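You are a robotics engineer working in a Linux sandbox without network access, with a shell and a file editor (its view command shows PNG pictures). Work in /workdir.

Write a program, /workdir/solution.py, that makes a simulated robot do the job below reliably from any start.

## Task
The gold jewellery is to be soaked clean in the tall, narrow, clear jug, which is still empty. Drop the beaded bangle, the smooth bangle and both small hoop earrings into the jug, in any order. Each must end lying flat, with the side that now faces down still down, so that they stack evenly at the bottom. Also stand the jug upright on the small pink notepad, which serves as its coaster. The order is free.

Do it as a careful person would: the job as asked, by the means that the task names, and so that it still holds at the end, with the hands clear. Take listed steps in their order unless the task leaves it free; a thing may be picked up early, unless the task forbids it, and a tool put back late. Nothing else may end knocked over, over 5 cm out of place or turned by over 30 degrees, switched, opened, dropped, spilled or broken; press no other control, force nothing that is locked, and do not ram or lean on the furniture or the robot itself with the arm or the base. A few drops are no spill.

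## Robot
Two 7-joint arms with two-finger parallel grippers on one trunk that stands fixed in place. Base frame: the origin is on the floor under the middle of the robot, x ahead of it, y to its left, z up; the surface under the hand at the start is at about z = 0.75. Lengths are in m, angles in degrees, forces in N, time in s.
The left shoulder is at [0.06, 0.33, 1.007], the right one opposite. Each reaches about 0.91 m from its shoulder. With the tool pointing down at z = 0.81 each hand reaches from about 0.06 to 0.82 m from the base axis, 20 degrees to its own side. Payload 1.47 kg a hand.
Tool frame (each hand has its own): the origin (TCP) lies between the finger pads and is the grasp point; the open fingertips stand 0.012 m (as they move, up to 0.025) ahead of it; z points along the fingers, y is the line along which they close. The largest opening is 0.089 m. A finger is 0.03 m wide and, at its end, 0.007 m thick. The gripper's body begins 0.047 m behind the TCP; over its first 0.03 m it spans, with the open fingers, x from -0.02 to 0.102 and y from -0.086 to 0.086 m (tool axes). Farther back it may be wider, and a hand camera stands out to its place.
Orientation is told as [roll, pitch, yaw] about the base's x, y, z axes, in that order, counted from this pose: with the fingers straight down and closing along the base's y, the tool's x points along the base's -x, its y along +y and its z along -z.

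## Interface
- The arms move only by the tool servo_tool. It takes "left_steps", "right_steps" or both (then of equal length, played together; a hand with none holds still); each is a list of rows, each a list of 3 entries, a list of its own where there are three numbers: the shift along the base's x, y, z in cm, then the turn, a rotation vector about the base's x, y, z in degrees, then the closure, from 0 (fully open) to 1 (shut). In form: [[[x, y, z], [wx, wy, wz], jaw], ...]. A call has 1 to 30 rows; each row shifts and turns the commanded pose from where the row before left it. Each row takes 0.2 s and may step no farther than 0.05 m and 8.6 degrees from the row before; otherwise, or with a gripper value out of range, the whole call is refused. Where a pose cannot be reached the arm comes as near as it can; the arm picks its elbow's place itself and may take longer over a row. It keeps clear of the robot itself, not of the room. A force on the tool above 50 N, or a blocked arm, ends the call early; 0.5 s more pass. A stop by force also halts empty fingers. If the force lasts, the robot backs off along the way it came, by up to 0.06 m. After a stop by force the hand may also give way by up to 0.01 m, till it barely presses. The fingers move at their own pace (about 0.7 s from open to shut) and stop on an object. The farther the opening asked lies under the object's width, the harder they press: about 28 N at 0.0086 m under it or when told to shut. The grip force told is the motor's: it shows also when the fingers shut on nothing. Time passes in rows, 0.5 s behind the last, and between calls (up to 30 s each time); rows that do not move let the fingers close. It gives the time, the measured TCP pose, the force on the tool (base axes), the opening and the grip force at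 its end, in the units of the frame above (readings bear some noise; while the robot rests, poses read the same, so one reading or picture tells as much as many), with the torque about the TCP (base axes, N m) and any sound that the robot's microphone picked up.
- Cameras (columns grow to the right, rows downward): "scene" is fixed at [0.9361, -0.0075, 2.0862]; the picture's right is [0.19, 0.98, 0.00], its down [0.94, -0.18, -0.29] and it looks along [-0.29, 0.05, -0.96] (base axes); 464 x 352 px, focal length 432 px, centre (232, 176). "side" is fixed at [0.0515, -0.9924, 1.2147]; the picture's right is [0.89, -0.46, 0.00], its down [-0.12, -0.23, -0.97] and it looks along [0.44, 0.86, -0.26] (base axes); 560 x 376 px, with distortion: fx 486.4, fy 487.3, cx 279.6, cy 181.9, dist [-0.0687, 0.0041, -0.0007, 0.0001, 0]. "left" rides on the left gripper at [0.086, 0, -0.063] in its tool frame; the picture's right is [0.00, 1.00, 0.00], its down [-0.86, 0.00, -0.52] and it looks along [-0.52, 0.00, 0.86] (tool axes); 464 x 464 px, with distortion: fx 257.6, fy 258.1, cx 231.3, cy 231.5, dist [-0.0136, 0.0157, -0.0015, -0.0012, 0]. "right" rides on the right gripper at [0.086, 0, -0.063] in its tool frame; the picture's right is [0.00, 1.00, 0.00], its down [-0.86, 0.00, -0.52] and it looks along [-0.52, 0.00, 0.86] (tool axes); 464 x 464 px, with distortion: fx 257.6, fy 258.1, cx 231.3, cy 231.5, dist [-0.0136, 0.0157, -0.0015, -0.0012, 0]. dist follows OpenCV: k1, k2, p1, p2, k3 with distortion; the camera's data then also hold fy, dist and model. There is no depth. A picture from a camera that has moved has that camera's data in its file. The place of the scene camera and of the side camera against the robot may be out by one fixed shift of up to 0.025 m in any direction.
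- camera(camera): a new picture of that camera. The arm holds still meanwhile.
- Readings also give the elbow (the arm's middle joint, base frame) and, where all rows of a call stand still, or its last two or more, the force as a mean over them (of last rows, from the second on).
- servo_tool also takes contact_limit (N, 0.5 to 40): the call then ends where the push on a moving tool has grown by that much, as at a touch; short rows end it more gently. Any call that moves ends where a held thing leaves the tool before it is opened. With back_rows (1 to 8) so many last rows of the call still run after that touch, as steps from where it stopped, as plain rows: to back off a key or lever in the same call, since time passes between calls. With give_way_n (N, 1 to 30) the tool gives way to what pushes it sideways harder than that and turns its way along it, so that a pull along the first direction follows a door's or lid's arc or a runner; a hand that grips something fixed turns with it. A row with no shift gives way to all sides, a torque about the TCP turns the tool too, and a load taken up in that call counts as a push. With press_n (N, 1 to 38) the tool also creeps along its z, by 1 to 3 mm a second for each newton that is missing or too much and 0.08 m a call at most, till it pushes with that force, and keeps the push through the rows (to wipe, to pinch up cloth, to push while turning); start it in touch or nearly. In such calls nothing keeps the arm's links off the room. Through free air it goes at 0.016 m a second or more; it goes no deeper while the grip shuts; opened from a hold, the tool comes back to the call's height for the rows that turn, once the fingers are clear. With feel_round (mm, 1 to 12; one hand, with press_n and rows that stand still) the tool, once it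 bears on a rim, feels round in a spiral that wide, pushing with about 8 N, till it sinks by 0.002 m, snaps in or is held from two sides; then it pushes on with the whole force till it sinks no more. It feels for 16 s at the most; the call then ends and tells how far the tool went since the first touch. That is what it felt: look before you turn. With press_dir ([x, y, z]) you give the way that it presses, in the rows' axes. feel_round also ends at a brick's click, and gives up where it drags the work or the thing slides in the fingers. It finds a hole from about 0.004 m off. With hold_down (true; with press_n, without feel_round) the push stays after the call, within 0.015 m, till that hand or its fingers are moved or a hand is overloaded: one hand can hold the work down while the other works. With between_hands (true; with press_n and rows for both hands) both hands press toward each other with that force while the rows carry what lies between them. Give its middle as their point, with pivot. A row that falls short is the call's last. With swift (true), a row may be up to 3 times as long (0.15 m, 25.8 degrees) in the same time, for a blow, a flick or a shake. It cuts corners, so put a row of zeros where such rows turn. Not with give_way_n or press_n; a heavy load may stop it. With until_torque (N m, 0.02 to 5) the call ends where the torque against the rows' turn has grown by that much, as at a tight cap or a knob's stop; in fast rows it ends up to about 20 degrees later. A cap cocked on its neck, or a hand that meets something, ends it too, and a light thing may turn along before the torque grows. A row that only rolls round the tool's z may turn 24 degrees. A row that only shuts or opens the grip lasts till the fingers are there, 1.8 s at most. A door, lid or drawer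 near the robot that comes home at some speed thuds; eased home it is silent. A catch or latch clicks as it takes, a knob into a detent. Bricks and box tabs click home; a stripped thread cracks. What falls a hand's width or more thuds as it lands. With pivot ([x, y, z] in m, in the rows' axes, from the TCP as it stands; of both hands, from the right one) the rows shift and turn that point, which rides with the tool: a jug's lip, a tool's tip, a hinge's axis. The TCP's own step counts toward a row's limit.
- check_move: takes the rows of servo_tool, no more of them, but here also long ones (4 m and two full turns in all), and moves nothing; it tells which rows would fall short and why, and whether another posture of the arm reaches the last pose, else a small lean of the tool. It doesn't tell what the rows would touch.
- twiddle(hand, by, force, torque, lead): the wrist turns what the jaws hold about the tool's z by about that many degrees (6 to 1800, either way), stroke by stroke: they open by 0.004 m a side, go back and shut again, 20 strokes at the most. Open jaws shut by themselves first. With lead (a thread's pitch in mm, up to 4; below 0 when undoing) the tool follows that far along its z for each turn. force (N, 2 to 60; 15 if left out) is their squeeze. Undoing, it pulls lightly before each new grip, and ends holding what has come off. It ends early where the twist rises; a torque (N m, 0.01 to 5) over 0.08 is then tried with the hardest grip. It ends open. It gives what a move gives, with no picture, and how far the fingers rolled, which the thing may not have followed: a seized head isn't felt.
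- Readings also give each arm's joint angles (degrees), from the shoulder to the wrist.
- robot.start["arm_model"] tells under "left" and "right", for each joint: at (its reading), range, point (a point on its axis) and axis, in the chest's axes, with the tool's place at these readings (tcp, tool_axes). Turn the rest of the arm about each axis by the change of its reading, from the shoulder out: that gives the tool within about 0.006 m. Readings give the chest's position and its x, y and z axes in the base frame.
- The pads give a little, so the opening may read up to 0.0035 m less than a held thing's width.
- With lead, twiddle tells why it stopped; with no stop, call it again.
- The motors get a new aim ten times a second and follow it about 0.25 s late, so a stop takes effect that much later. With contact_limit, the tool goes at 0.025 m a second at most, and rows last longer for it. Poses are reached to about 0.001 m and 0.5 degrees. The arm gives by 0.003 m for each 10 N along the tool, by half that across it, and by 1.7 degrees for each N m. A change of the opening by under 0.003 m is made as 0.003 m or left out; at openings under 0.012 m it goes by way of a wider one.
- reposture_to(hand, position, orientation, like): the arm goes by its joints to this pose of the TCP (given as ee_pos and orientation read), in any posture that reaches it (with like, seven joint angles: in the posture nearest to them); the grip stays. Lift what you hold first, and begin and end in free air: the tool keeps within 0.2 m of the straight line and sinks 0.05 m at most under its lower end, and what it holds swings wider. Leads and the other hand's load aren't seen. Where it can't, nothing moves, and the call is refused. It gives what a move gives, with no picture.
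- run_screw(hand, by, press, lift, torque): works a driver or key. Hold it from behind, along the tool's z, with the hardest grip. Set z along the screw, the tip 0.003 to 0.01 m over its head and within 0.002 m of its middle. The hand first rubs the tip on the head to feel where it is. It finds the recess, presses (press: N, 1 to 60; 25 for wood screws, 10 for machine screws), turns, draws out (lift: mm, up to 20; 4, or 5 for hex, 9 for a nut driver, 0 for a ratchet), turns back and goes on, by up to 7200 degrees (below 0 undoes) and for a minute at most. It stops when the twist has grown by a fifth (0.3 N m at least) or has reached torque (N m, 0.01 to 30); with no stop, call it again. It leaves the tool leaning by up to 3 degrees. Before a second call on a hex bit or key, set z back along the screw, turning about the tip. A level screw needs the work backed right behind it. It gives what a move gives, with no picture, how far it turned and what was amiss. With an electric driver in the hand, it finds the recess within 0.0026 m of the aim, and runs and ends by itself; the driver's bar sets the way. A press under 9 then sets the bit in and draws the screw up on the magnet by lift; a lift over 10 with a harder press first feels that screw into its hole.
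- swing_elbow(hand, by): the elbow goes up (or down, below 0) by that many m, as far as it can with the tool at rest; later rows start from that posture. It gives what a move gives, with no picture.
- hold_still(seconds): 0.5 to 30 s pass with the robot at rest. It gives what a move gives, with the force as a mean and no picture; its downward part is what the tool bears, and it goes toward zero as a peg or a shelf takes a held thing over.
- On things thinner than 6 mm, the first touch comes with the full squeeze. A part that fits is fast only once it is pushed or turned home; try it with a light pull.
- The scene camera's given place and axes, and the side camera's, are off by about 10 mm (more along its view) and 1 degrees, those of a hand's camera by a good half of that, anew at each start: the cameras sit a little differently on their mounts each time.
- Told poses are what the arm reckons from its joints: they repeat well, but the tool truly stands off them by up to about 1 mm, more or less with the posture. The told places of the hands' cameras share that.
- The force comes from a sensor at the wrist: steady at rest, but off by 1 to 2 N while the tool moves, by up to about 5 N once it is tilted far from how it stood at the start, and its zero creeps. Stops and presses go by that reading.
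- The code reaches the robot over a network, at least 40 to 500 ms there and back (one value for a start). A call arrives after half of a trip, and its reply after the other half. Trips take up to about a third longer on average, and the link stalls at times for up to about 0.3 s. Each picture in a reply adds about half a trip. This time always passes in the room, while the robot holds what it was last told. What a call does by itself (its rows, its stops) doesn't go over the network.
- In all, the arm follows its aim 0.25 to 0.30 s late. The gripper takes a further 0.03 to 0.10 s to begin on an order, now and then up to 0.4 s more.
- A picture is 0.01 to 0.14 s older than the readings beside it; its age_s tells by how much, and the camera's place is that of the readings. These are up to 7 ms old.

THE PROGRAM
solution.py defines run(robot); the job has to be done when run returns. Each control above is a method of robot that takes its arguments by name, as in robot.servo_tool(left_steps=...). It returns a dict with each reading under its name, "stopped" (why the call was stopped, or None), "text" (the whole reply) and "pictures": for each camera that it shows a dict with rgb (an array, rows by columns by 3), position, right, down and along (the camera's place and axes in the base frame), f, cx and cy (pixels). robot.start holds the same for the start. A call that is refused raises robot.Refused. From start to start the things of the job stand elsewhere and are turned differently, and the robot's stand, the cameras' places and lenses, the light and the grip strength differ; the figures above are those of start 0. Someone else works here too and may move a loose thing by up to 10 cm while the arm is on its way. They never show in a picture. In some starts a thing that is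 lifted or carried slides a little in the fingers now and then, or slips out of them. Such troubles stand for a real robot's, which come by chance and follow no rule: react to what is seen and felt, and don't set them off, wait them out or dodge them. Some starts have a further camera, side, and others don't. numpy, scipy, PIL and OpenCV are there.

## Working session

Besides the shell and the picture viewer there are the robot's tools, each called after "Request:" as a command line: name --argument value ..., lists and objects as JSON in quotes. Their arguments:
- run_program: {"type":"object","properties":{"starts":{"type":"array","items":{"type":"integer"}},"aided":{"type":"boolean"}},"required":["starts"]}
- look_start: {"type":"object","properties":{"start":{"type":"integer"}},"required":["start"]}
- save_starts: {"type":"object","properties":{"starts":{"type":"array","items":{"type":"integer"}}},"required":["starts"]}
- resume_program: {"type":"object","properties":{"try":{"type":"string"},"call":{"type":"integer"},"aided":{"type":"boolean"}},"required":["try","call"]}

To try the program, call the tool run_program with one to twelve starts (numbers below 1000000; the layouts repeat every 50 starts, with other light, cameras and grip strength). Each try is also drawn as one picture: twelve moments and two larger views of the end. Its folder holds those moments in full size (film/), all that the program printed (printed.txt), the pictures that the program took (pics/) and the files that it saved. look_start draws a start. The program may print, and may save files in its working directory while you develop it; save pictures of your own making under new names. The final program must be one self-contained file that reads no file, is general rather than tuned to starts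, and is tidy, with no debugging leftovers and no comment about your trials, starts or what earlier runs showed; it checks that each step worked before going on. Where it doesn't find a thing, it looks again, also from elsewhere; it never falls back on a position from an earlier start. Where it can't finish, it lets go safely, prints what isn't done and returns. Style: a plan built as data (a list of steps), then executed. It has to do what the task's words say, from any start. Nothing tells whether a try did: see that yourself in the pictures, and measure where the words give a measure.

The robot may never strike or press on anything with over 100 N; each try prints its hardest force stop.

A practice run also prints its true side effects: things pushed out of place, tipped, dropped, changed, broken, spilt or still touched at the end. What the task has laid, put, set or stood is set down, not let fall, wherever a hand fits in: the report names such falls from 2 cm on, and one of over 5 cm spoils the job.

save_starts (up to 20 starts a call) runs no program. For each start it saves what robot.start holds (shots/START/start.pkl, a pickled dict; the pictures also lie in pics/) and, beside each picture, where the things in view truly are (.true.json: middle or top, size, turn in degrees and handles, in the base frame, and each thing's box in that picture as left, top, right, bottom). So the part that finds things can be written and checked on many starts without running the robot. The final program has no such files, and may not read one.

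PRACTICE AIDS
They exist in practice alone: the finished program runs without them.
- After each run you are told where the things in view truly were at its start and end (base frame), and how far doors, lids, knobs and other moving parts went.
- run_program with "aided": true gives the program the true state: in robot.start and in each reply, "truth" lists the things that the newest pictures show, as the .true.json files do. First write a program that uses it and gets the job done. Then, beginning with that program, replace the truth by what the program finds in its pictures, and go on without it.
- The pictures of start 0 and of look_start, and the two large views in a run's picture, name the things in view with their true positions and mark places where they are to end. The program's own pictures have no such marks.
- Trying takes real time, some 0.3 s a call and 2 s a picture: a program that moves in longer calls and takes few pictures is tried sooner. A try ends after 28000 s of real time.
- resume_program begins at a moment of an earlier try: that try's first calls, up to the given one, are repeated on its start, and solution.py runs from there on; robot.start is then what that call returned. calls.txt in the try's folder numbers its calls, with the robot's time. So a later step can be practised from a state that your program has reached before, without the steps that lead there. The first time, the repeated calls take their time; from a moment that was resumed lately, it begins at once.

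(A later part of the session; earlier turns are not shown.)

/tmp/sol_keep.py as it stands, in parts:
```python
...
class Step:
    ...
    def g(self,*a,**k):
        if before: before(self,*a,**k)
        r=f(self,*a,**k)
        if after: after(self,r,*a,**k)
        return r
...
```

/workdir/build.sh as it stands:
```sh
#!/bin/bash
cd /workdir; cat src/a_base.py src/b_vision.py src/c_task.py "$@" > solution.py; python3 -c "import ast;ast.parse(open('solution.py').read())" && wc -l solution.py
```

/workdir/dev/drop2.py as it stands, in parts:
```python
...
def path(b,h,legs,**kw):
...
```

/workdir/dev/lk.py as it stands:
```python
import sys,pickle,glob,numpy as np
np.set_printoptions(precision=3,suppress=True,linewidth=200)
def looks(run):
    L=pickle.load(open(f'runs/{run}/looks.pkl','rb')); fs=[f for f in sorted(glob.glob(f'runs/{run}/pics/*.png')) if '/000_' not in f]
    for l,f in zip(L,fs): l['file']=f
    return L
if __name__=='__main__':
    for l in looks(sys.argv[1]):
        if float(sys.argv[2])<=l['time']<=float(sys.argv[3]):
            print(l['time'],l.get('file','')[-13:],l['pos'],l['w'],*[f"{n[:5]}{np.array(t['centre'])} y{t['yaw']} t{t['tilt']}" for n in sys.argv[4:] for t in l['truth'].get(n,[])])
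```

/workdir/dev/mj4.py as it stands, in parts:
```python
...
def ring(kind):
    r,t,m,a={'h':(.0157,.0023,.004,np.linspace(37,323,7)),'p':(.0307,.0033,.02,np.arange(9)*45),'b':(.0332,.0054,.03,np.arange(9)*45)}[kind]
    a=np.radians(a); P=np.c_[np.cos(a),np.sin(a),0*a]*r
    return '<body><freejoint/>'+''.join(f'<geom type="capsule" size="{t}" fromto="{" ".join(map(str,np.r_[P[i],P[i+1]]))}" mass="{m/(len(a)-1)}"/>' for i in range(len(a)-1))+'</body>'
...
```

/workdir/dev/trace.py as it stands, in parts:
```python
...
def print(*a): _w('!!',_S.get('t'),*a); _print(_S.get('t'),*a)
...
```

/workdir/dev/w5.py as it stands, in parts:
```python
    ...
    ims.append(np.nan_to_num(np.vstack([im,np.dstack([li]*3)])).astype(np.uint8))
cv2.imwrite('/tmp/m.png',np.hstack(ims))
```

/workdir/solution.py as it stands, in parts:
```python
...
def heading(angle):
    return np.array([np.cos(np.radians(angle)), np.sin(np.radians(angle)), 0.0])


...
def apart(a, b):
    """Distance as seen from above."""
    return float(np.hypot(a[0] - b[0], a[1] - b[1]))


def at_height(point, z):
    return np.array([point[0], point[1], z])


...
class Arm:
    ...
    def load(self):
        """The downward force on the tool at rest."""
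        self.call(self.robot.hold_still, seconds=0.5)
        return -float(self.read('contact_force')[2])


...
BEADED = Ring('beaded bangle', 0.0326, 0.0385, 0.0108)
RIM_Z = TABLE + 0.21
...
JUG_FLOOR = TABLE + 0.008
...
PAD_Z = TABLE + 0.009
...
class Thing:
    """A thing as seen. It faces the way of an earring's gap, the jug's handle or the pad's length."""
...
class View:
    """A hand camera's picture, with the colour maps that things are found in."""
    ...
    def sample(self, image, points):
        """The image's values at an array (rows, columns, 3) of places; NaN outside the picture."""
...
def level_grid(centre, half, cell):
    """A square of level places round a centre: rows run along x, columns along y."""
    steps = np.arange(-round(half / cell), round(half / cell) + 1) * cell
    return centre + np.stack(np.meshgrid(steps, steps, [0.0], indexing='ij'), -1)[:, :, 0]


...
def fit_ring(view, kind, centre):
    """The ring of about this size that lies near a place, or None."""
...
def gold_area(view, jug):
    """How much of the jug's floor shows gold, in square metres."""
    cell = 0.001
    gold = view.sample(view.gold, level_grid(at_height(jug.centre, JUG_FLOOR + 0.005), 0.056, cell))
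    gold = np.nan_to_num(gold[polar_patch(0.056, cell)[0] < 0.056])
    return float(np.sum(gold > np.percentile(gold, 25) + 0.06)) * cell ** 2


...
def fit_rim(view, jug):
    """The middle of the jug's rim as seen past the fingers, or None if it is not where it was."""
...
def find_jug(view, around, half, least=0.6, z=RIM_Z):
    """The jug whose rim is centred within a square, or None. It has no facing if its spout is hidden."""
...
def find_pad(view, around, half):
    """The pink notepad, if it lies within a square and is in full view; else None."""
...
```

Request:
run_program --starts '[0,53,68,103]' --aided true

```text
start 0: the program crashed; ended at 257 s after 201 calls; force stops 0; side effects: none; picture: runs/041_start0/film.png
truly, at the start (base frame, m): beaded bangle middle [0.637, 0.208, 0.755], turned -100.0 degrees; jug top [0.65, -0.118, 0.758], turned 5.0 degrees; plain bangle middle [0.425, 0.279, 0.753], turned -108.0 degrees; hoop earring middle [0.507, 0.309, 0.752], turned 4.0 degrees; hoop earring middle [0.416, 0.135, 0.752], turned -126.0 degrees; water jug middle [0.674, -0.116, 0.855], turned 5.0 degrees; spiral notepad middle [0.914, -0.126, 0.754], turned 98.0 degrees; trinket dish middle [0.643, 0.365, 0.759], turned 0.0 degrees; notebook cover middle [0.49, -0.473, 0.757], turned to 0.0 degrees (shut 178.0, open 0.0)
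truly, at the end (base frame, m): beaded bangle middle [0.512, 0.014, 0.756], turned -48.0 degrees; jug top [0.65, -0.118, 0.758], turned 5.0 degrees; plain bangle middle [0.425, 0.279, 0.753], turned -108.0 degrees; hoop earring middle [0.507, 0.309, 0.752], turned 4.0 degrees; hoop earring middle [0.416, 0.135, 0.752], turned -126.0 degrees; water jug middle [0.674, -0.116, 0.855], turned 5.0 degrees; spiral notepad middle [0.914, -0.126, 0.754], turned 98.0 degrees; scented candle middle [0.768, 0.247, 0.806], turned -40.0 degrees; trinket dish middle [0.643, 0.365, 0.759], turned 0.0 degrees; round tray middle [0.825, 0.288, 0.757], turned 0.0 degrees; scented candle middle [0.865, 0.268, 0.8], turned -75.0 degrees; notebook cover middle [0.49, -0.473, 0.757], turned to 0.0 degrees (shut 178.0, open 0.0); scented candle middle [0.812, 0.342, 0.806], turned 0.0 degrees; ribbon marker middle [0.355, -0.546, 0.733]; green pen middle [0.513, -0.564, 0.763], turned -1.0 degrees; open notebook middle [0.49, -0.625, 0.755], turned 0.0 degrees
truly, parts that move: notebook cover turns from 178 (shut) to 0 (open) degrees: 0 at the start, 0 to 0 on the way, 0 at the end
Traceback (most recent call last):
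  File "solution.py", line 1330, in run
    arm.opening=pick.opening; arm.swing(at_height(g,.95),axes); arm.follow([(g+.03*UP,axes),(g+.003*UP,axes)],pace=.045); arm.feel_to(g-.006*UP,3,.002)
                              ~~~~~~~~~^^^^^^^^^^^^^^^^^^^^^^^
  File "solution.py", line 223, in swing
    raise StepFailed(f'the {self.name} arm fell short: {stop}')
<run_path>.StepFailed: the left arm fell short: stopped (left hand): the held thing left the tool; the commanded pose is now the measured one

start 53: the program crashed; ended at 669 s after 478 calls; force stops 0; side effects: none; picture: runs/041_start53/film.png
truly, at the start (base frame, m): beaded bangle middle [0.643, 0.194, 0.755], turned -79.0 degrees; jug top [0.603, -0.183, 0.758], turned -61.0 degrees; plain bangle middle [0.455, 0.276, 0.753], turned -67.0 degrees; hoop earring middle [0.64, 0.279, 0.752], turned 3.0 degrees; hoop earring middle [0.651, 0.077, 0.752], turned -30.0 degrees; water jug middle [0.615, -0.204, 0.855], turned -61.0 degrees; spiral notepad middle [0.891, -0.147, 0.754], turned 12.0 degrees; trinket dish middle [0.693, 0.365, 0.759], turned 0.0 degrees; notebook cover middle [0.54, -0.473, 0.757], turned to 0.0 degrees (shut 178.0, open 0.0)
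truly, at the end (base frame, m): beaded bangle middle [0.487, 0.027, 0.755], turned -63.0 degrees; jug top [0.603, -0.183, 0.758], turned -61.0 degrees; plain bangle middle [0.455, 0.276, 0.753], turned -67.0 degrees; hoop earring middle [0.64, 0.279, 0.752], turned 3.0 degrees; hoop earring middle [0.651, 0.077, 0.752], turned -30.0 degrees; water jug middle [0.615, -0.204, 0.855], turned -61.0 degrees; spiral notepad middle [0.891, -0.147, 0.754], turned 12.0 degrees; scented candle middle [0.818, 0.247, 0.806], turned -40.0 degrees; trinket dish middle [0.693, 0.365, 0.759], turned 0.0 degrees; ribbon marker middle [0.405, -0.546, 0.733]; notebook cover middle [0.54, -0.473, 0.757], turned to 0.0 degrees (shut 178.0, open 0.0); green pen middle [0.563, -0.564, 0.763], turned -1.0 degrees
truly, parts that move: notebook cover turns from 178 (shut) to 0 (open) degrees: 0 at the start, 0 to 0 on the way, 0 at the end
Traceback (most recent call last):
  File "solution.py", line 1330, in run
    arm.opening=pick.opening; arm.swing(at_height(g,.95),axes); arm.follow([(g+.03*UP,axes),(g+.003*UP,axes)],pace=.045); arm.feel_to(g-.006*UP,3,.002)
                              ~~~~~~~~~^^^^^^^^^^^^^^^^^^^^^^^
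  File "solution.py", line 223, in swing
    raise StepFailed(f'the {self.name} arm fell short: {stop}')
<run_path>.StepFailed: the left arm fell short: stopped (left hand): the held thing left the tool; the commanded pose is now the measured one

start 68: the program ran to its end; ended at 789 s after 576 calls; force stops 0; side effects: none; picture: runs/041_start68/film.png
truly, at the start (base frame, m): beaded bangle middle [0.672, 0.275, 0.755], turned 0.0 degrees; jug top [0.696, -0.168, 0.758], turned -93.0 degrees; plain bangle middle [0.453, 0.191, 0.753], turned -128.0 degrees; hoop earring middle [0.727, 0.25, 0.752], turned 0.0 degrees; hoop earring middle [0.572, 0.154, 0.752], turned 158.0 degrees; water jug middle [0.695, -0.192, 0.855], turned -93.0 degrees; spiral notepad middle [0.839, -0.008, 0.754], turned -166.0 degrees; notebook cover middle [0.54, -0.473, 0.757], turned to 0.0 degrees (shut 178.0, open 0.0)
truly, at the end (base frame, m): beaded bangle middle [0.499, 0.02, 0.756], turned -18.0 degrees; jug top [0.696, -0.168, 0.758], turned -93.0 degrees; plain bangle middle [0.453, 0.191, 0.753], turned -128.0 degrees; hoop earring middle [0.727, 0.25, 0.752], turned 0.0 degrees; hoop earring middle [0.572, 0.154, 0.752], turned 158.0 degrees; water jug middle [0.695, -0.192, 0.855], turned -93.0 degrees; spiral notepad middle [0.839, -0.008, 0.754], turned -166.0 degrees; ribbon marker middle [0.405, -0.546, 0.733]; scented candle middle [0.819, 0.247, 0.806], turned -40.0 degrees; notebook cover middle [0.54, -0.473, 0.757], turned to 0.0 degrees (shut 178.0, open 0.0); green pen middle [0.563, -0.564, 0.763], turned -1.0 degrees
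truly, parts that move: notebook cover turns from 178 (shut) to 0 (open) degrees: 0 at the start, 0 to 0 on the way, 0 at the end

start 103: the program ran to its end; ended at 693 s after 556 calls; force stops 0; side effects: none; picture: runs/041_start103/film.png
truly, at the start (base frame, m): beaded bangle middle [0.643, 0.194, 0.755], turned -79.0 degrees; jug top [0.603, -0.183, 0.758], turned -61.0 degrees; plain bangle middle [0.455, 0.276, 0.753], turned -67.0 degrees; hoop earring middle [0.64, 0.279, 0.752], turned 3.0 degrees; hoop earring middle [0.651, 0.077, 0.752], turned -30.0 degrees; water jug middle [0.615, -0.204, 0.855], turned -61.0 degrees; spiral notepad middle [0.891, -0.147, 0.754], turned 12.0 degrees; trinket dish middle [0.693, 0.365, 0.759], turned 0.0 degrees
truly, at the end (base frame, m): beaded bangle middle [0.517, 0.007, 0.771], turned -31.0 degrees; jug top [0.603, -0.183, 0.758], turned -61.0 degrees; plain bangle middle [0.455, 0.276, 0.753], turned -67.0 degrees; hoop earring middle [0.64, 0.279, 0.752], turned 3.0 degrees; hoop earring middle [0.651, 0.077, 0.752], turned -30.0 degrees; water jug middle [0.615, -0.204, 0.855], turned -61.0 degrees; spiral notepad middle [0.891, -0.147, 0.754], turned 12.0 degrees; ribbon marker middle [0.405, -0.546, 0.733]; scented candle middle [0.818, 0.247, 0.806], turned -40.0 degrees; notebook cover middle [0.54, -0.473, 0.757], turned to 0.0 degrees (shut 178.0, open 0.0); green pen middle [0.563, -0.564, 0.763], turned -1.0 degrees
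truly, parts that move: notebook cover turns from 178 (shut) to 0 (open) degrees: 0 at the start, 0 to 0 on the way, 0 at the end
```

```bash
cd /workdir; for f in runs/041_start*/out.txt; do echo $f; cat $f | tr '\n' '|'; echo; done
```

```text
runs/041_start0/out.txt
L w75.6 F2.3 r0.1,0.0 t0 d0,0 E0.1|L w72.0 F4.8 r-0.0,0.1 t0 d0,1 E0.1|T w76.4 F2.7 r-1.4,-0.2 t1 d3,-15 E0.2>0.2>0.5>0.3>0.2>0.4|L w74.0 F2.4 r-0.1,0.0 t0 d0,0 E0.1|L w76.8 F2.0 r-0.1,0.0 t0 d0,0 E0.1|T w76.4 F2.6 r0.8,0.7 t1 d0,0 E0.3>0.4>0.3>0.1>0.1|L w76.8 F2.0 r-0.1,0.0 t0 d0,0 E0.1>0.1|L w76.4 F2.3 r-0.0,-0.1 t0 d1,1 E0.1|T w75.6 F1.8 r-0.2,0.7 t1 d-2,-2 E0.3>0.3>0.3>0.5>0.3>0.3|L w76.8 F2.5 r0.0,0.1 t0 d-0,-1 E0.1|L w76.8 F2.0 r0.0,0.1 t0 d1,-0 E0.1|T w75.2 F2.8 r-0.9,0.4 t1 d0,0 E0.1>0.1>0.1>0.4>0.1>0.1|L w75.6 F1.9 r-0.1,0.0 t0 d0,0 E0.1|L w75.6 F2.6 r0.0,0.0 t0 d0,0 E0.0|T w75.6 F1.8 r0.8,-0.7 t1 d39,-11 E0.5>0.3>0.4>0.4>0.3>0.3|
runs/041_start103/out.txt
L w76.8 F2.7 r0.0,0.0 t0 d0,0 E0.1>0.0|L w72.0 F2.6 r-0.0,0.1 t0 d-36,6 E0.1|T w75.9 F2.2 r-0.7,-0.6 t1 d1,-1 E0.1|L w75.7 F2.4 r-0.1,0.0 t0 d2,-11 E0.1|L w76.8 F2.4 r0.0,0.0 t0 d-0,1 E0.0|T w75.7 F2.5 r-0.9,-0.6 t1 d-0,2 E0.3>0.2>0.3>0.4>0.2>0.2|L w74.3 F2.9 r0.0,0.1 t0 d0,0 E0.1|L w75.7 F1.8 r0.0,0.0 t0 d1,0 E0.0|T w74.1 F1.9 r-1.0,-0.7 t1 d-12,-7 E0.3>0.2>0.2>0.5>0.3>0.2|L w76.8 F2.0 r0.0,0.0 t0 d0,0 E0.0|L w76.8 F2.5 r0.0,0.0 t0 d0,0 E0.0|T w76.8 F2.3 r-0.7,0.5 t1 d27,2 E0.1>0.1>0.3>0.1>0.1>0.3|L w76.4 F2.8 r0.0,0.1 t0 d-1,2 E0.1|L w72.9 F1.8 r0.0,0.0 t0 d1,-2 E0.0|T w74.3 F2.6 r0.9,1.0 t1 d0,0 E0.3>0.3>0.4>0.3>0.4>0.3|L w73.1 F2.0 r0.0,0.1 t0 d1,0 E0.1|L w75.9 F2.8 r0.2,0.2 t0 d3,-1 E0.1>0.2>0.3>0.2>0.2>0.3|T w75.2 F3.2 r-0.3,-1.0 t1 d0,0 E0.2>0.2>0.2>0.3>0.4>0.2|L w72.0 F6.1 r-0.0,-0.3 t0 d0,0 E0.2>0.3>0.3>0.2>0.5>0.3|L w75.9 F2.6 r-0.1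,0.0 t0 d0,1 E0.1|T slip|L w72.9 F4.1 r0.0,0.0 t0 d0,0 E0.0|L w75.9 F2.8 r-0.1,-0.2 t0 d2,-2 E0.2>0.2>0.3>0.2>0.3>0.2|T w76.8 F2.3 r-0.5,1.1 t1 d0,0 E0.3>0.2>0.2>0.3>0.3>0.2|L w72.0 F1.8 r-0.0,0.1 t0 d0,1 E0.1|L w76.8 F2.1 r0.0,0.1 t0 d1,1 E0.1|T w72.0 F4.9 r0.6,0.4 t1 d0,0 E0.3>0.2>0.2>0.3>0.2>0.2|L w72.0 F4.3 r0.0,0.0 t0 d1,-1 E0.0|L w76.8 F2.8 r-0.0,0.0 t0 d0,0 E0.0|T w72.0 F2.7 r0.4,0.1 t0 d0,-1 E0.5>0.2>0.4>0.2>0.2>0.2|L w76.8 F2.1 r0.0,0.0 t0 d0,0 E0.0|L w74.7 F2.1 r-0.0,0.1 t0 d1,-1 E0.1|T w76.8 F2.0 r0.8,0.1 t1 d0,0 E0.2>0.3>0.3>0.2>0.2>0.5|L w76.8 F2.0 r0.0,0.0 t0 d4,-2 E0.0|L w74.1 F2.3 r-0.0,0.1 t0 d0,0 E0.1>0.1|T w76.8 F1.7 r-0.9,-0.5 t1 d0,0 E0.3>0.5>0.2>0.2>0.3>0.5|L w75.9 F2.8 r0.1,0.0 t0 d0,0 E0.1|L w76.8 F3.1 r-0.0,0.1 t0 d0,0 E0.1|T w75.9 F2.5 r0.3,0.7 t1 d0,0 E0.3>0.3>0.3>0.3>0.6>0.3|L w74.3 F1.5 r0.0,0.0 t0 d-0,1 E0.0|L w76.8 F1.8 r0.0,0.0 t0 d-1,1 E0.0|T w74.7 F1.2 r0.6,-0.0 t1 d0,0 E0.1>0.2>0.6>0.2>0.2>0.2|L w73.6 F2.9 r-0.0,0.1 t0 d1,1 E0.1|L w74.7 F1.2 r0.1,0.0 t0 d0,1 E0.1>0.1|T w74.3 F2.2 r0.8,-0.2 t1 d-1,21 E0.2>0.2>0.4>0.5>0.2>0.4|
runs/041_start53/out.txt
L w73.2 F1.7 r0.0,0.0 t0 d0,0 E0.1>0.0|L w76.7 F2.2 r-0.1,-0.0 t0 d0,0 E0.1|T w72.7 F2.3 r-0.5,-0.8 t1 d1,-0 E0.1|L w76.7 F2.3 r-0.0,-0.1 t0 d0,0 E0.1|L w75.5 F1.6 r-0.2,0.1 t0 d6,-17 E0.2>0.4>0.2>0.2>0.4>0.4|T w76.5 F2.5 r-0.8,-0.4 t1 d0,0 E0.2>0.4>0.4>0.2>0.4>0.3|L w74.5 F1.7 r-0.0,0.1 t0 d0,0 E0.1|L w72.0 F2.0 r-0.2,0.1 t0 d0,0 E0.2>0.2>0.2>0.3>0.4>0.3|T w74.5 F1.6 r1.0,-0.3 t1 d0,0 E0.0|L w76.7 F2.3 r0.0,-0.1 t0 d0,0 E0.1>0.1|L w76.7 F2.5 r0.0,0.0 t0 d1,1 E0.0|T w74.0 F2.1 r-0.3,-1.0 t1 d1,0 E0.2>0.1|L w72.0 F2.1 r-0.0,0.1 t0 d0,-1 E0.1|L w75.2 F2.9 r-0.1,-0.0 t0 d0,0 E0.1|T w74.5 F1.9 r0.6,0.7 t1 d0,0 E0.1>0.1|L w76.5 F2.3 r0.0,0.1 t0 d0,0 E0.1>0.1|L w76.7 F1.9 r0.0,0.0 t0 d0,0 E0.0|T w76.5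 F2.5 r0.4,0.7 t1 d0,0 E0.1>0.2>0.4>0.2>0.4>0.5|L w76.0 F1.9 r-0.1,-0.0 t0 d0,0 E0.1|L w76.5 F2.5 r-0.0,0.1 t0 d1,-1 E0.1|T w75.5 F2.5 r-1.0,-0.2 t1 d0,0 E0.4>0.2>0.2>0.4>0.2>0.2|L w75.5 F2.6 r0.5,0.2 t1 d0,0 E0.1>0.1>0.4>0.1>0.1>0.1|L w74.0 F1.7 r0.2,-0.2 t0 d0,0 E0.4>0.3>0.5>0.3>0.3>0.4|T w75.5 F2.7 r1.2,-0.3 t1 d-1,1 E0.2>0.2>0.3>0.5>0.3>0.2|L w76.0 F2.3 r0.0,0.0 t0 d1,-1 E0.0|L w76.0 F2.7 r-0.1,-0.0 t0 d0,0 E0.1|T w74.5 F1.8 r1.0,-0.4 t1 d0,0 E0.1>0.1>0.4>0.1>0.1>0.1|L w76.7 F3.1 r0.0,0.1 t0 d0,0 E0.1|L w72.0 F2.2 r-0.1,0.0 t0 d2,2 E0.1|T w76.5 F2.9 r0.7,1.0 t1 d1,2 E0.3>0.2>0.4>0.4>0.2>0.2|L w72.0 F2.5 r-0.0,0.1 t0 d0,0 E0.1|L w76.0 F2.8 r0.0,0.0 t0 d0,0 E0.0|T slip|L w72.5 F2.2 r0.0,0.0 t0 d1,1 E0.0|L w72.0 F1.9 r0.0,0.0 t0 d0,0 E0.0|T w74.5 F1.9 r-0.1,-1.1 t1 d0,0 E0.3>0.5>0.2>0.2>0.1>0.2|L w74.0 F1.5 r0.0,0.1 t0 d13,14 E0.1|
runs/041_start68/out.txt
L w76.9 F1.8 r-0.1,-0.1 t0 d-3,8 E0.1>0.4>0.1>0.1>0.1>0.5|L w74.4 F1.1 r0.0,0.0 t0 d0,0 E0.0|T w74.4 F1.8 r0.3,-0.9 t1 d-1,1 E0.2>0.3>0.2>0.3>0.3>0.1|L w71.9 F6.1 r-0.0,-0.1 t0 d-1,1 E0.1|L w76.9 F2.1 r0.0,0.0 t0 d0,0 E0.0|T w76.3 F2.3 r0.4,-0.9 t1 d2,-1 E0.2>0.2>0.5>0.5>0.2>0.1|L w74.1 F1.6 r0.1,-0.0 t0 d0,0 E0.1>0.1|L w71.9 F2.9 r0.1,0.0 t0 d0,0 E0.1|T w74.4 F2.7 r-0.8,-0.3 t1 d0,0 E0.2>0.2>0.4>0.5>0.2>0.4|L w76.0 F2.7 r0.2,0.1 t0 d1,-0 E0.3>0.3>0.2>0.2>0.3>0.2|L w76.3 F2.4 r0.0,0.1 t0 d0,-1 E0.1|T w73.5 F1.5 r0.8,-1.1 t1 d-2,-2 E0.4>0.2>0.1>0.4>0.2>0.1|L w76.9 F2.0 r0.0,0.1 t0 d0,0 E0.2>0.1>0.4>0.2>0.1|L w75.6 F3.0 r0.1,-0.0 t0 d0,-1 E0.1|T w76.9 F2.6 r0.1,-0.9 t1 d1,-0 E0.3>0.3>0.3>0.2>0.3>0.3|L w74.7 F2.4 r0.0,0.1 t0 d0,0 E0.1|L w71.9 F2.4 r0.0,0.0 t0 d1,0 E0.0|T w76.9 F2.5 r0.8,-0.3 t1 d0,0 E0.2>0.2>0.3>0.2>0.3>0.2|L w76.3 F2.4 r0.1,0.0 t0 d0,0 E0.1|L w76.9 F1.8 r0.0,0.0 t0 d1,-1 E0.0|T w74.7 F2.0 r0.6,-0.8 t1 d30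,15 E0.1|L slip|L slip|T w76.3 F2.8 r-0.9,0.7 t1 d1,1 E0.3>0.3>0.3>0.3>0.5>0.3|L w75.6 F2.1 r0.0,0.0 t0 d25,1 E0.0|L w75.6 F2.1 r0.1,-0.0 t0 d0,0 E0.1>0.1|T w74.4 F2.4 r0.9,0.1 t1 d-4,8 E0.2>0.1>0.6>0.2>0.1>0.1|L w76.9 F2.0 r-0.5,0.1 t1 d0,0 E0.1>0.2>0.3>0.4>0.2>0.2|L w76.9 F2.4 r0.0,0.0 t0 d0,0 E0.0|T w71.9 F2.7 r-1.2,0.4 t1 d0,-1 E0.2>0.3>0.5>0.3>0.2>0.2|L w75.6 F2.8 r-0.1,0.0 t0 d0,0 E0.1|L w73.5 F1.5 r0.0,0.1 t0 d1,1 E0.1|T w76.3 F1.6 r0.5,-0.7 t1 d0,0 E0.3>0.2>0.2>0.2>0.2>0.2|L w76.9 F1.9 r0.0,-0.2 t0 d0,0 E0.2>0.2>0.3>0.2>0.2>0.3|L w76.0 F1.9 r0.0,0.1 t0 d0,0 E0.1|T w76.3 F2.4 r0.2,1.4 t1 d-49,41 FLIP E0.2>0.3>0.3>0.4>0.3>0.3|L slip|L w76.0 F1.9 r0.0,0.0 t0 d-0,1 E0.0|T w76.9 F1.9 r-0.4,-0.8 t1 d0,0 E0.1>0.1>0.1>0.4>0.1>0.1|L w76.3 F2.4 r0.0,0.0 t0 d1,-0 E0.0|L w76.9 F2.3 r-0.2,-0.1 t0 d1,-4 E0.1>0.2>0.2>0.2>0.3>0.2|T w74.1 F7.2 r0.3,1.0 t1 d-16,33 E0.1>0.2>0.2>0.3>0.2>0.2|L w76.9 F2.1 r0.0,0.1 t0 d0,0 E0.1|L w73.2 F2.7 r0.0,0.0 t0 d0,-1 E0.0|T w75.3 F4.2 r0.3,-0.4 t1 d0,0 E0.5>0.2>0.4>0.2>0.2>0.2|
```

```bash
cd /workdir && awk '$2>120 && $2<141' runs/040_start56/calls.txt | tr '\n' ';'; echo; grep -B8 -A4 "^!!.*held thing" runs/031_start12/trace.txt runs/037_start31/trace.txt runs/038_start22/trace.txt | cut -d: -f2- | sed 's/^runs[^ ]*txt-//' | cut -c1-190; python3 dev/lk.py 040_start56 110 141 "beaded bangle"
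```

```text
68 120.1 s servo_tool;69 123.4 s servo_tool;70 124.9 s servo_tool;71 126.7 s servo_tool;72 127.9 s servo_tool;73 129.7 s servo_tool;74 130.7 s servo_tool;75 131.6 s servo_tool;76 133.6 s servo_tool;77 134.7 s servo_tool;78 137.1 s servo_tool;79 140.4 s reposture_to;80 140.6 s camera;
  held t 159.2 tilt -0.2 off 0,-0,-0 err -1,0,-0 true tilt 0 from jug 1,0,6
  jug left err -0,0 0 q1.00 gold 2368
dropped True t 164.2 h(20,19,2)t0 h(-16,-19,2)t0 p(1,0,7)t0
pick beaded bangle [0.554 0.153] left side -15 lean 0 cost 0.000 t 164.2
  sight ba -1,0 seen -1,0  tilt 0 be q1.00 
  sight ba -1,0 seen -0,0  tilt 0 be q0.99 
 the held thing left the tool; the comman [0.5543 0.153  0.7672]
  grip 74.7/27.0 79.5/0.1 74.7/3.0 z 0.7672 Fz 1.1
!! 185.4 drop the beaded bangle into the jug: the left arm fell short: stopped in row 3 (left hand): the held thing left the tool; the commanded pose is now the measured one
  jug left err -0,0 0 q1.00 gold 2371
dropped False t 189.3 h(20,19,2)t0 h(-16,-19,2)t0 p(1,0,7)t0
survey t 206.0 views 3 ['b3(-1,-0)', 'b2(0,-3)', 'h2(1,-2)', 'h0(13,-11)'] jug [ 0.548 -0.095] -135 pad [ 0.873 -0.045]
pick beaded bangle [0.553 0.154] left side -15 lean 0 cost 0.000 t 206.0
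--
pick hoop earring [0.49 0.27] left side -10 lean 0 cost 0.000 t 164.6
  sight ba -3,-1 seen -3,-1 -1 tilt 0 ho q0.85 post 0.010
  sight ba -3,-1 seen -3,-1 -2 tilt 0 ho q0.92 post 0.007
  touch -2,2,1 /10 F [-0.1  0.8  0.3] tq [-0.1   0.03 -0.02]
 the held thing left the tool; the comman [0.4898 0.2701 0.7744]
  grip 36.0/27.5 36.0/1.7 z 0.7744 Fz 2.3
 the held thing left the tool; the comman [0.4893 0.27   0.7796]
  touch 5,6,13 /10 F [0.2 0.7 0.3] tq [-0.1   0.02 -0.01]
!! 194.1 drop the second hoop earring into the jug: the left arm fell short: stopped in row 1 (left hand): the held thing left the tool; the commanded pose is now the measured one
  jug left [0.47  0.047] err -2,-1 0 q1.00 gold 405
dropped False t 198.3 h(-21,27,2)t0
survey t 214.6 views 3 ['b3(-2,-1)', 's2(-2,-1)', 'h3(-4,-0)', 'h3(-2,-1)'] jug [0.47  0.047] -117 pad [ 0.623 -0.057]
  jug left [0.47  0.047] err -1,-0 0 q1.00 gold 405
--
  touch -2,-7,6 /10 F [-0.2 -0.7  0.6] tq [0.08 0.   0.02]
 the held thing left the tool; the comman [0.3996 0.2776 0.7696]
  grip 63.2/25.4 76.5/0.1 66.3/25.8 66.3/1.6 66.0/9.4 71.7/0.1 66.0/0.9 67.7/0.1 63.2/4.9 63.2/24.6 76.5/0.1 66.3/26.0 66.0/16.9 z 0.7699 Fz 0.2
  held t 265.3 F 25.7 off 3,-0,-0 err -0,1,1 true tilt 0 from jug -130,358,-193
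  held t 271.1 F 25.6 off 2,-0,0 err -1,1,0 true tilt 0 from jug 2,1,38
 the held thing left the tool; the comman [ 0.5282 -0.0803  0.9819]
 thud [ 0.5282 -0.0803  0.9819]
  touch 1,-11,45 /10 F [ 0.3 -0.5  0.3] tq [0.08 0.03 0.01]
!! 284.5 drop the smooth bangle into the jug: the left arm fell short: stopped in row 4 (left hand): the held thing left the tool; the commanded pose is now the measured one
  jug left [ 0.531 -0.08 ] err -1,0 0 q1.00 gold 2330
dropped True t 288.9 h(-11,-24,2)t0 h(9,25,2)t0 p(-3,0,7)t0
pick beaded bangle [0.617 0.243] left side -170 lean 0 cost 0.234 t 288.9
  sight ba -1,0 seen -1,1  tilt 0 be q1.00 
112.0 /082_left.png [0.572 0.275 1.025] 0.0889 beade[0.572 0.275 0.755] y0.0 t0
118.4 /086_left.png [0.571 0.275 0.786] 0.0889 beade[0.572 0.275 0.755] y0.0 t0
140.4 /102_left.png [0.378 0.028 1.052] 0.0877 beade[0.572 0.276 0.755] y1.0 t0
```

```bash
cd /workdir && cat runs/03[6-9]_start*/trace.txt runs/040_start*/trace.txt | grep "sight.*post" | awk '{for(i=1;i<=NF;i++) if($i=="tilt") t=$(i+1); print t, $NF}' | sort -k1,1n -k2,2n | awk '{a[$1]=a[$1]" "$2} END{for(k in a) print k":"a[k]}' | cut -c1-1500; grep -c "" runs/040_start9/calls.txt; awk '$2>50 && $2<80' runs/040_start9/calls.txt | tr '\n' ';'; grep -B3 -A6 "slipped" runs/037_start31/trace.txt | head -30 | cut -c1-170
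```

```text
0: -0.011 -0.006 -0.005 -0.003 -0.003 -0.000 -0.000 -0.000 0.002 0.002 0.003 0.003 0.003 0.004 0.004 0.005 0.005 0.005 0.007 0.007 0.007 0.007 0.007 0.009 0.009 0.009 0.010 0.010 0.010 0.011 0.011 0.011 0.012 0.012 0.013 0.013 0.013 0.013 0.014 0.014 0.014 0.014 0.014 0.015 0.015 0.015 0.015 0.015 0.016 0.016 0.016 0.016 0.016 0.016 0.017 0.017 0.017 0.018 0.018 0.018 0.018 0.018 0.018 0.019 0.019 0.019 0.019 0.019 0.019 0.020 0.020 0.020 0.021 0.021 0.021 0.021 0.021 0.021 0.022 0.022 0.022 0.022 0.022 0.022 0.023 0.023 0.023 0.023 0.024 0.024 0.024 0.024 0.025 0.025 0.026 0.027 0.028 0.028 0.029 0.030 0.030 0.030 0.030 0.030 0.031 0.032 0.032 0.032 0.033 0.034 0.034 0.035 0.035 0.036 0.036 0.036 0.036 0.037 0.039 0.039 0.040 0.040 0.041 0.042 0.044 0.044 0.045 0.048 0.049 0.050 0.050 0.051 0.052 0.052 0.053 0.054 0.055 0.055 0.055 0.055 0.056 0.056 0.056 0.057 0.059 0.063 0.064 0.067 0.067 0.068 0.068 0.071 0.072 0.074 0.074 0.074 0.075 0.077 0.078 0.078 0.079 0.081 0.081 0.082 0.083 0.085 0.085 0.085 0.087 0.088 0.088 0.088 0.089 0.090 0.091 0.092 0.092 0.094 0.095 0.096 0.099 0.103 0.104 0.105 0.106 0.110 0.112 0.113 0.114 0.131 0.133 0.136
180: -0.078 -0.023
250
25 55.2 s servo_tool;26 56.2 s servo_tool;27 56.3 s camera;28 58.6 s servo_tool;29 65.5 s reposture_to;30 65.5 s camera;31 72.5 s reposture_to;32 74.0 s servo_tool;33 75.2 s servo_tool;34 77.5 s servo_tool;35 78.6 s servo_tool;  touch 3,-2,3 /10 F [ 0.8 -0.4  0.7] tq [ 0.05  0.11 -0.01]
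  grip 35.3/27.5 35.6/2.9 z 0.7787 Fz 1.8
  held t 86.4 F 2.9 off 1,1,0 err -3,-1,0 true tilt 0 from jug 386,89,-194
!! 101.8 drop the first hoop earring into the jug: the hoop earring slipped
  jug left [0.47  0.047] err -1,-1 0 q0.97 gold 0
dropped False t 107.0 
survey t 122.8 views 3 ['b3(-2,-1)', 's2(-2,-1)', 'h3(-2,-1)', 'h3(-3,-1)'] jug [0.47  0.047] -117 pad [ 0.623 -0.057]
  jug left [0.47  0.047] err -2,-0 0 q1.00 gold 0
pick hoop earring [0.856 0.137] left side -10 lean 32 cost 0.877 t 127.9
  sight ba -2,-0 seen -2,-0 -2 tilt 0 ho q0.88 post 0.002
```

```bash
cd /workdir && ./build.sh >/dev/null && cat > dev/pad1.py <<'E'
import sys,glob; sys.path.insert(0,'dev'); sys.path.insert(0,'.')
from lk import *; from vis import load
from solution import *
for r in sys.argv[1:]:
    L=looks(r); out=[]
    M={a:[l['mount'] for l in L if l['arm']==a][-1] for a in ('left','right')}
    for l in L:
        if 'spiral notepad' not in l['truth'] or l['eye'][2]<.95: continue
        if l['arm']=='left' and l['eye'][2]<1.19: continue
        t=l['truth']['spiral notepad'][0]; c=np.array(t['centre'])
        v=View(load(l['file']),M[l['arm']]); p=find_pad(v,c,.11)
        if p: out.append(f"{l['arm'][0]}{'c' if l['w']<.03 else ''}{apart(l['eye'],c)*100:.0f}:({(p.centre[0]-c[0])*1000:.0f},{(p.centre[1]-c[1])*1000:.0f}|{(p.facing-t['yaw']+45)%90-45:.0f})q{p.quality*100:.0f}")
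    print(r,' '.join(out),flush=True)
E
(python3 dev/pad1.py $(ls runs | grep -E "^039") > /tmp/a.txt &  python3 dev/pad1.py $(ls runs | grep -E "^040" | grep -v start35) > /tmp/b.txt; wait); cat /tmp/a.txt /tmp/b.txt
```

```text
039_start10 l18:(-2,0|-1)q16 l43:(-3,0|5)q11 r18:(0,0|1)q17 l18:(-2,0|-1)q16 l43:(-6,2|-3)q11 r18:(-2,-2|-1)q16 l18:(-2,0|-1)q15 l43:(-2,0|-1)q11 r0:(-2,-2|-1)q17 r15:(-3,-4|1)q14 rc13:(-2,-3|-1)q12
039_start13 l33:(0,2|0)q22 r23:(-2,5|0)q24 r26:(-2,5|0)q21 r3:(0,3|0)q30 r27:(-2,5|0)q20 rc20:(-2,8|4)q16 rc15:(-3,5|2)q17 rc10:(8,5|-10)q13
039_start19 r15:(2,-2|0)q15 r23:(2,-2|0)q12 r24:(3,-2|0)q12 l28:(-3,0|0)q5 r22:(2,-2|0)q11 r24:(3,-2|0)q11 r0:(2,0|0)q23 r23:(3,-2|0)q12 rc21:(2,5|2)q11 rc16:(0,2|2)q13
039_start2 l27:(5,0|0)q20 l29:(8,5|2)q22 l40:(7,0|0)q22 r0:(5,2|-2)q27
039_start25 l37:(-2,5|-2)q17 r4:(-5,2|0)q40 r24:(-10,2|0)q35 l37:(-3,2|0)q18 r24:(-12,3|0)q25 r5:(-7,2|0)q40 r24:(-12,2|0)q36 rc18:(-12,3|0)q27 rc13:(-10,2|-2)q15
039_start33 l27:(0,0|0)q20 l30:(0,2|0)q25 l37:(0,2|0)q24 r1:(3,0|0)q39 r21:(-5,-3|0)q34 rc17:(-8,-8|-2)q19 rc13:(-7,-3|-2)q24
039_start36 l33:(-3,0|-1)q10 r25:(-5,-2|-1)q11 l32:(-3,0|-1)q9 r25:(-5,-2|-1)q10 r26:(-5,0|-1)q10 r0:(2,-2|-1)q22 r25:(-5,0|-1)q10
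039_start37 l22:(3,2|0)q12 r1:(5,-2|0)q25 r23:(2,2|0)q16
039_start39 l40:(-2,0|-1)q17 r33:(-3,2|-1)q5 r1:(-3,2|-1)q26 r32:(-2,2|-1)q6 rc14:(13,18|-29)q8
039_start5 l23:(-2,2|-1)q25 r1:(0,-3|-1)q26 r16:(2,-5|-1)q26 rc13:(2,-4|-1)q18 rc9:(3,-5|1)q16
039_start6 l9:(0,0|0)q20 l11:(0,0|0)q21 l26:(0,2|0)q18 r1:(-5,2|0)q12 r20:(-3,3|0)q8 r26:(3,5|0)q8 rc17:(1,5|6)q8 rc13:(-2,0|0)q14
039_start8 l42:(3,0|2)q17 r23:(-3,0|0)q22 r4:(0,0|0)q35 rc16:(-22,-2|-26)q14 rc11:(-5,-2|-2)q15
040_start2 l27:(7,0|0)q19 l29:(5,2|0)q22 l39:(7,2|0)q22 l56:(9,7|0)q4 r1:(5,2|-2)q30
040_start33 l28:(0,0|0)q19 l30:(0,2|0)q25 l37:(0,2|0)q23 r1:(2,0|0)q39 r21:(-5,-3|0)q33 rc17:(-8,-8|-2)q18 rc13:(-7,-5|0)q24
040_start37 l22:(2,2|0)q11 r1:(5,0|0)q24 r23:(2,2|0)q17
040_start38 l31:(-2,-2|-1)q19 r0:(0,-2|-1)q27 r23:(-2,-2|-1)q24 rc13:(1,-13|-17)q14
040_start52 l27:(0,-0|2)q19 l29:(2,0|0)q24 l40:(1,-0|0)q27 r2:(0,2|0)q29
040_start56 l9:(-2,0|0)q22 l11:(-3,0|0)q15 l26:(-2,3|0)q13 l9:(-2,0|0)q22 l11:(-3,0|0)q15 l26:(-2,3|0)q13 r0:(2,0|0)q14 r20:(-2,0|-2)q4 rc22:(0,10|4)q8 rc17:(-1,5|4)q6 r14:(-2,-2|-6)q10 l9:(-2,0|0)q22 l11:(-3,0|0)q15 l26:(-2,3|0)q13 r0:(2,0|0)q13 r14:(-3,-2|-6)q9 rc12:(-2,0|0)q11 r5:(3,0|-2)q9 r15:(21,8|14)q6 l11:(-23,66|36)q11 l26:(0,3|0)q11 r0:(3,0|-2)q10 rc11:(-2,2|0)q8 rc7:(0,3|-2)q16
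040_start59 l30:(2,0|-1)q9 l44:(3,0|-1)q21 r1:(3,0|-1)q26
040_start6 l9:(-2,0|0)q20 l11:(-2,0|0)q20 l26:(0,2|0)q18 r1:(-5,2|0)q12 r20:(-2,3|2)q8 r26:(4,5|0)q8 rc17:(3,5|6)q8 rc13:(-2,0|0)q14
040_start83 l27:(-2,0|0)q18 l30:(-2,2|0)q18 l37:(0,0|0)q21 r0:(0,3|0)q29 r21:(-5,2|0)q25 rc17:(-3,-7|0)q16 rc13:(-5,-2|-2)q16 rc9:(-5,0|-2)q20
040_start85 l31:(-2,2|-1)q18 l34:(-3,0|-1)q26 l38:(-2,0|-1)q29 r4:(-3,4|1)q35 rc21:(0,3|-5)q20 rc16:(-3,2|-1)q23 rc11:(-3,0|1)q21
040_start9 l30:(0,2|1)q11 l44:(0,3|1)q26 l30:(0,2|1)q13 l44:(1,1|1)q27 l30:(0,4|1)q14 l44:(-2,2|1)q26 r0:(0,0|1)q31 r28:(5,0|-1)q28 r23:(5,0|-1)q21 l30:(0,2|1)q12 l44:(0,3|-1)q26 r0:(0,0|-1)q31 r24:(5,2|-1)q25 rc17:(2,5|3)q17 rc12:(0,5|1)q15
```

```bash
cd /workdir && cat > dev/rim1.py <<'E'
import sys,glob; sys.path.insert(0,'dev'); sys.path.insert(0,'.')
from lk import *; from vis import load
from solution import *
rng=np.random.default_rng(0)
for r in sys.argv[1:]:
    L=looks(r); out=[]
    for l in L:
        if l['arm']!='left' or l['w']>.08 or not .97<l['pos'][2]<.995 or 'water jug' not in l['truth']: continue
        j=l['truth']['water jug'][0]; c=np.array([*j['centre'][:2],RIM_Z])-.024*heading(j['yaw'])
        v=View(load(l['file']),l['mount']); jug=Thing('jug',c,j['yaw'])
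        f=fit_rim(v,jug); g=find_jug(v,c,.004,.35)
        fp=[0,0]
        for k in range(6):
            c2=c+rng.uniform(.012,.09)*heading(rng.uniform(0,360)); fp[0]+=fit_rim(v,Thing('jug',c2,j['yaw'])) is not None
            g2=find_jug(v,c2,.004,.35); fp[1]+=bool(g2 and apart(g2.centre,c2)<.006)
        out.append(f"{l['w']*1000:.0f}:{'-' if f is None else round(apart(f,c)*1000)}/{'-' if g is None else round(apart(g.centre,c)*1000)}"+(f'FP{fp}' if any(fp) else ''))
    print(r,' '.join(out),flush=True)
E
(python3 dev/rim1.py $(ls runs | grep -E "^039") > /tmp/a.txt &  python3 dev/rim1.py $(ls runs | grep -E "^040") > /tmp/b.txt; wait); cat /tmp/a.txt /tmp/b.txt
```

```text
039_start10 36:1/2 36:2/1 66:2/2 66:2/2 77:3/5 77:3/5
039_start13 35:2/1 35:1/1 36:1/1 66:1/2 76:1/1
039_start19 35:1/4 35:1/1 36:1/1 66:3/3 72:2/2
039_start2 35:2/2 35:0/1 65:1/20 65:1/10 76:3/5 76:4/2
039_start25 36:1/1 35:2/2 66:1/1 75:1/1FP[1, 0]
039_start33 35:1/1 36:1/1 63:1/1 75:1/1
039_start36 36:1/1 36:1/1 35:2/2 67:1/1FP[1, 0] 74:3/2
039_start37 36:2/3 36:3/2 36:3/3 66:2/3 72:4/12
039_start39 35:2/2 36:2/2 66:2/2 76:3/4
039_start5 35:1/1 36:1/1 67:2/5 67:2/4 72:2/2
039_start6 36:1/1 36:1/1 63:1/6 76:1/2
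039_start8 35:1/1 35:1/0 35:1/1 65:1/1 65:2/2 76:1/2
040_start2 36:2/2 36:0/0 76:3/3 65:1/1 65:1/10
040_start33 35:0/0 35:1/1 36:1/1 36:1/1 76:2/3 63:1/1
040_start35 35:1/1 35:1/1 35:1/1
040_start37 36:2/3 36:2/3 36:2/3 72:3/5FP[2, 0] 66:3/3
040_start38 36:1/1 36:0/0 36:1/1 72:1/2 66:1/1 66:1/1
040_start52 35:2/3FP[1, 0] 36:2/2 76:0/1 66:1/16
040_start56 36:1/1FP[1, 0] 36:1/1 36:1/1FP[1, 0] 76:2/3 63:0/7
040_start59 36:2/2 36:1/1FP[1, 0] 74:3/3 65:2/3
040_start6 36:1/- 36:1/2 76:1/2 63:2/11 63:1/6
040_start83 35:0/1 36:0/0 76:3/2 67:1/5
040_start85 36:1/1FP[1, 0] 35:1/2 72:2/1FP[3, 0] 66:2/3
040_start9 35:1/1 35:1/1 74:2/1 65:1/2FP[1, 0]
```

```bash
cd /workdir && cat > dev/fin1.py <<'E'
import sys,glob; sys.path.insert(0,'dev'); sys.path.insert(0,'.')
from lk import *; from vis import load
from solution import *
T=[]
for r in sys.argv[1:]:
    l=looks(r)[-1]; t=l['truth']['spiral notepad'][0]; c=at_height(t['centre'],PAD_Z)
    p=load(l['file']); v=View(p,l['mount']); g=level_grid(c,.11,.001)
    rgb=np.stack([v.sample(p['rgb'][...,k],g) for k in (2,1,0)],-1); li=np.nan_to_num(v.sample(v.lilac,g))
    T.append(np.vstack([np.nan_to_num(rgb),np.repeat(np.clip(li[...,None]*1200+60,0,255),3,2)]))
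rows=[np.hstack(T[i:i+6]) for i in range(0,len(T),6)]
cv2.imwrite('/tmp/m.png',np.vstack(rows).astype(np.uint8))
E
python3 dev/fin1.py $(ls runs | grep -E "^039")
```

```text
(no output)
```

View /tmp/m.png

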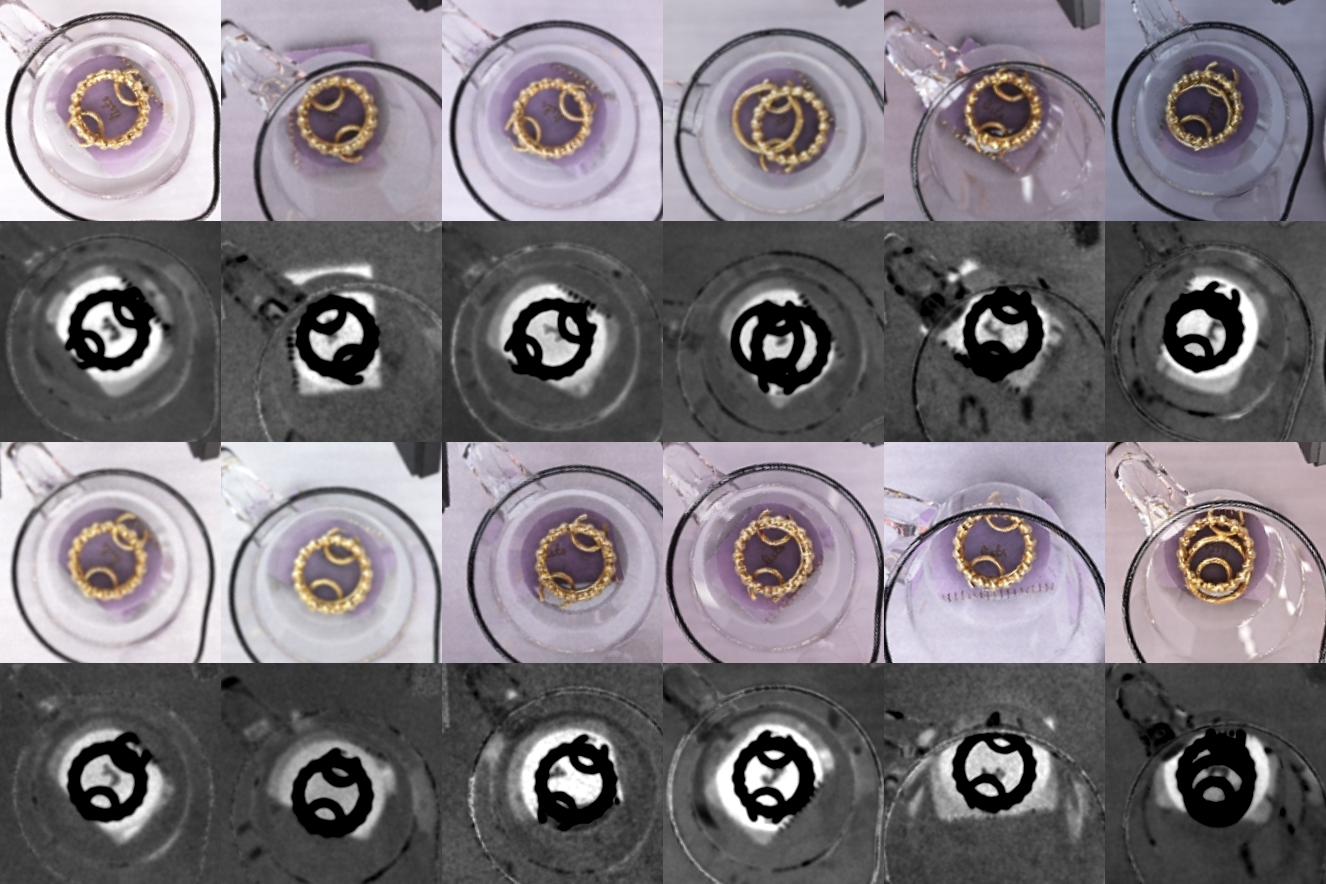

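```bash
cd /workdir && grep -h MOVED runs/*/trace.txt | head; cat > dev/mv.py <<'E'
import sys,glob; sys.path.insert(0,'dev')
from lk import *
for r in sorted(glob.glob('runs/03[016789]_start*')+glob.glob('runs/04[02-9]_start*')):
    try: L=pickle.load(open(r+'/looks.pkl','rb'))
    except Exception: continue
    out=[]
    for a,b in zip(L,L[1:]):
        if min(a['w'],b['w'])<.03 or a['arm']!=b['arm']: continue
        for n in ('water jug','spiral notepad','plain bangle','beaded bangle','hoop earring'):
            for t in b['truth'].get(n,[]):
                old=a['truth'].get(n,[])
                if not old or len(old)!=len(b['truth'][n]): continue
                d=min(np.linalg.norm(np.array(t['centre'])-u['centre']) for u in old)
                if d>.008 and b['time']-a['time']<9 and (n in('water jug','spiral notepad') or (t['centre'][2]<.757 and max(u['centre'][2] for u in old)<.757)): out.append(f"{n[:5]} {d*1000:.0f}mm t{a['time']:.0f}-{b['time']:.0f} hand{np.linalg.norm(b['pos']-t['centre'])*100:.0f}")
    if out: print(r[5:],out)
E
python3 dev/mv.py
```

```text
036_start18 ['water 70mm t125-130 hand18']
038_start11 ['water 77mm t86-88 hand18']
039_start19 ['water 82mm t102-103 hand15']
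040_start35 ['water 56mm t50-52 hand14']
```

```bash
cd /workdir && cat > dev/sm1.py <<'E'
import sys,glob; sys.path.insert(0,'dev'); sys.path.insert(0,'.')
from lk import *; from vis import load
from solution import *
T=[]
for r in sys.argv[1:]:
    L=looks(r); V=[]
    for l in L:
        if l['arm']!='left' or l['w']<.08 or 'water jug' not in l['truth'] or abs(l['eye'][2]-1.15)>.01: continue
        j=l['truth']['water jug'][0]; c=np.array([*j['centre'][:2],RIM_Z])-.024*heading(j['yaw'])
        ins=[n for n in ('plain bangle','beaded bangle') if apart(l['truth'][n][0]['centre'],c)<.05]
        if apart(l['eye'],c)<.1 and ins: V.append((l,c,len(ins)))
    a=[v for v in V if v[2]==1][-1]; b=[v for v in V if v[2]==2][0]; col=[]; o=[]
    for l,c,_ in (a,b):
        p=load(l['file']); v=View(p,l['mount']); g=level_grid(at_height(c,JUG_FLOOR+.015),.055,.0005)
        col.append(np.nan_to_num(np.stack([v.sample(p['rgb'][...,k],g) for k in (2,1,0)],-1)))
        jug=Thing('jug',c); ring=fit_ring(v,BEADED,at_height(l['truth']['beaded bangle'][0]['centre'],JUG_FLOOR+.015))
        A=np.arange(0,360,2.); S=np.array([heading(x) for x in A])
        pr=v.sample(v.light/v.white,ring.centre+np.linspace(.029,.034,6)[:,None,None]*S[None]).mean(0)
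        F=np.abs(np.fft.rfft(pr))/len(pr)/pr.mean()
        o.append(f'gold {gold_area(v,jug)*1e6:.0f} k{F[10:].argmax()+10} {F[10:].max():.3f}')
    print(r,o); T.append(np.vstack(col))
T+= [T[0]*0]*(-len(T)%6)
cv2.imwrite('/tmp/m.png',np.vstack([np.hstack(T[i:i+6]) for i in range(0,len(T),6)]).astype(np.uint8))
E
python3 dev/sm1.py $(ls runs | grep -E "^040" | grep -v start35)
```

```text
Traceback (most recent call last):
  File "/workdir/dev/sm1.py", line 18, in <module>
    pr=v.sample(v.light/v.white,ring.centre+np.linspace(.029,.034,6)[:,None,None]*S[None]).mean(0)
                                ^^^^^^^^^^^
AttributeError: 'NoneType' object has no attribute 'centre'
```

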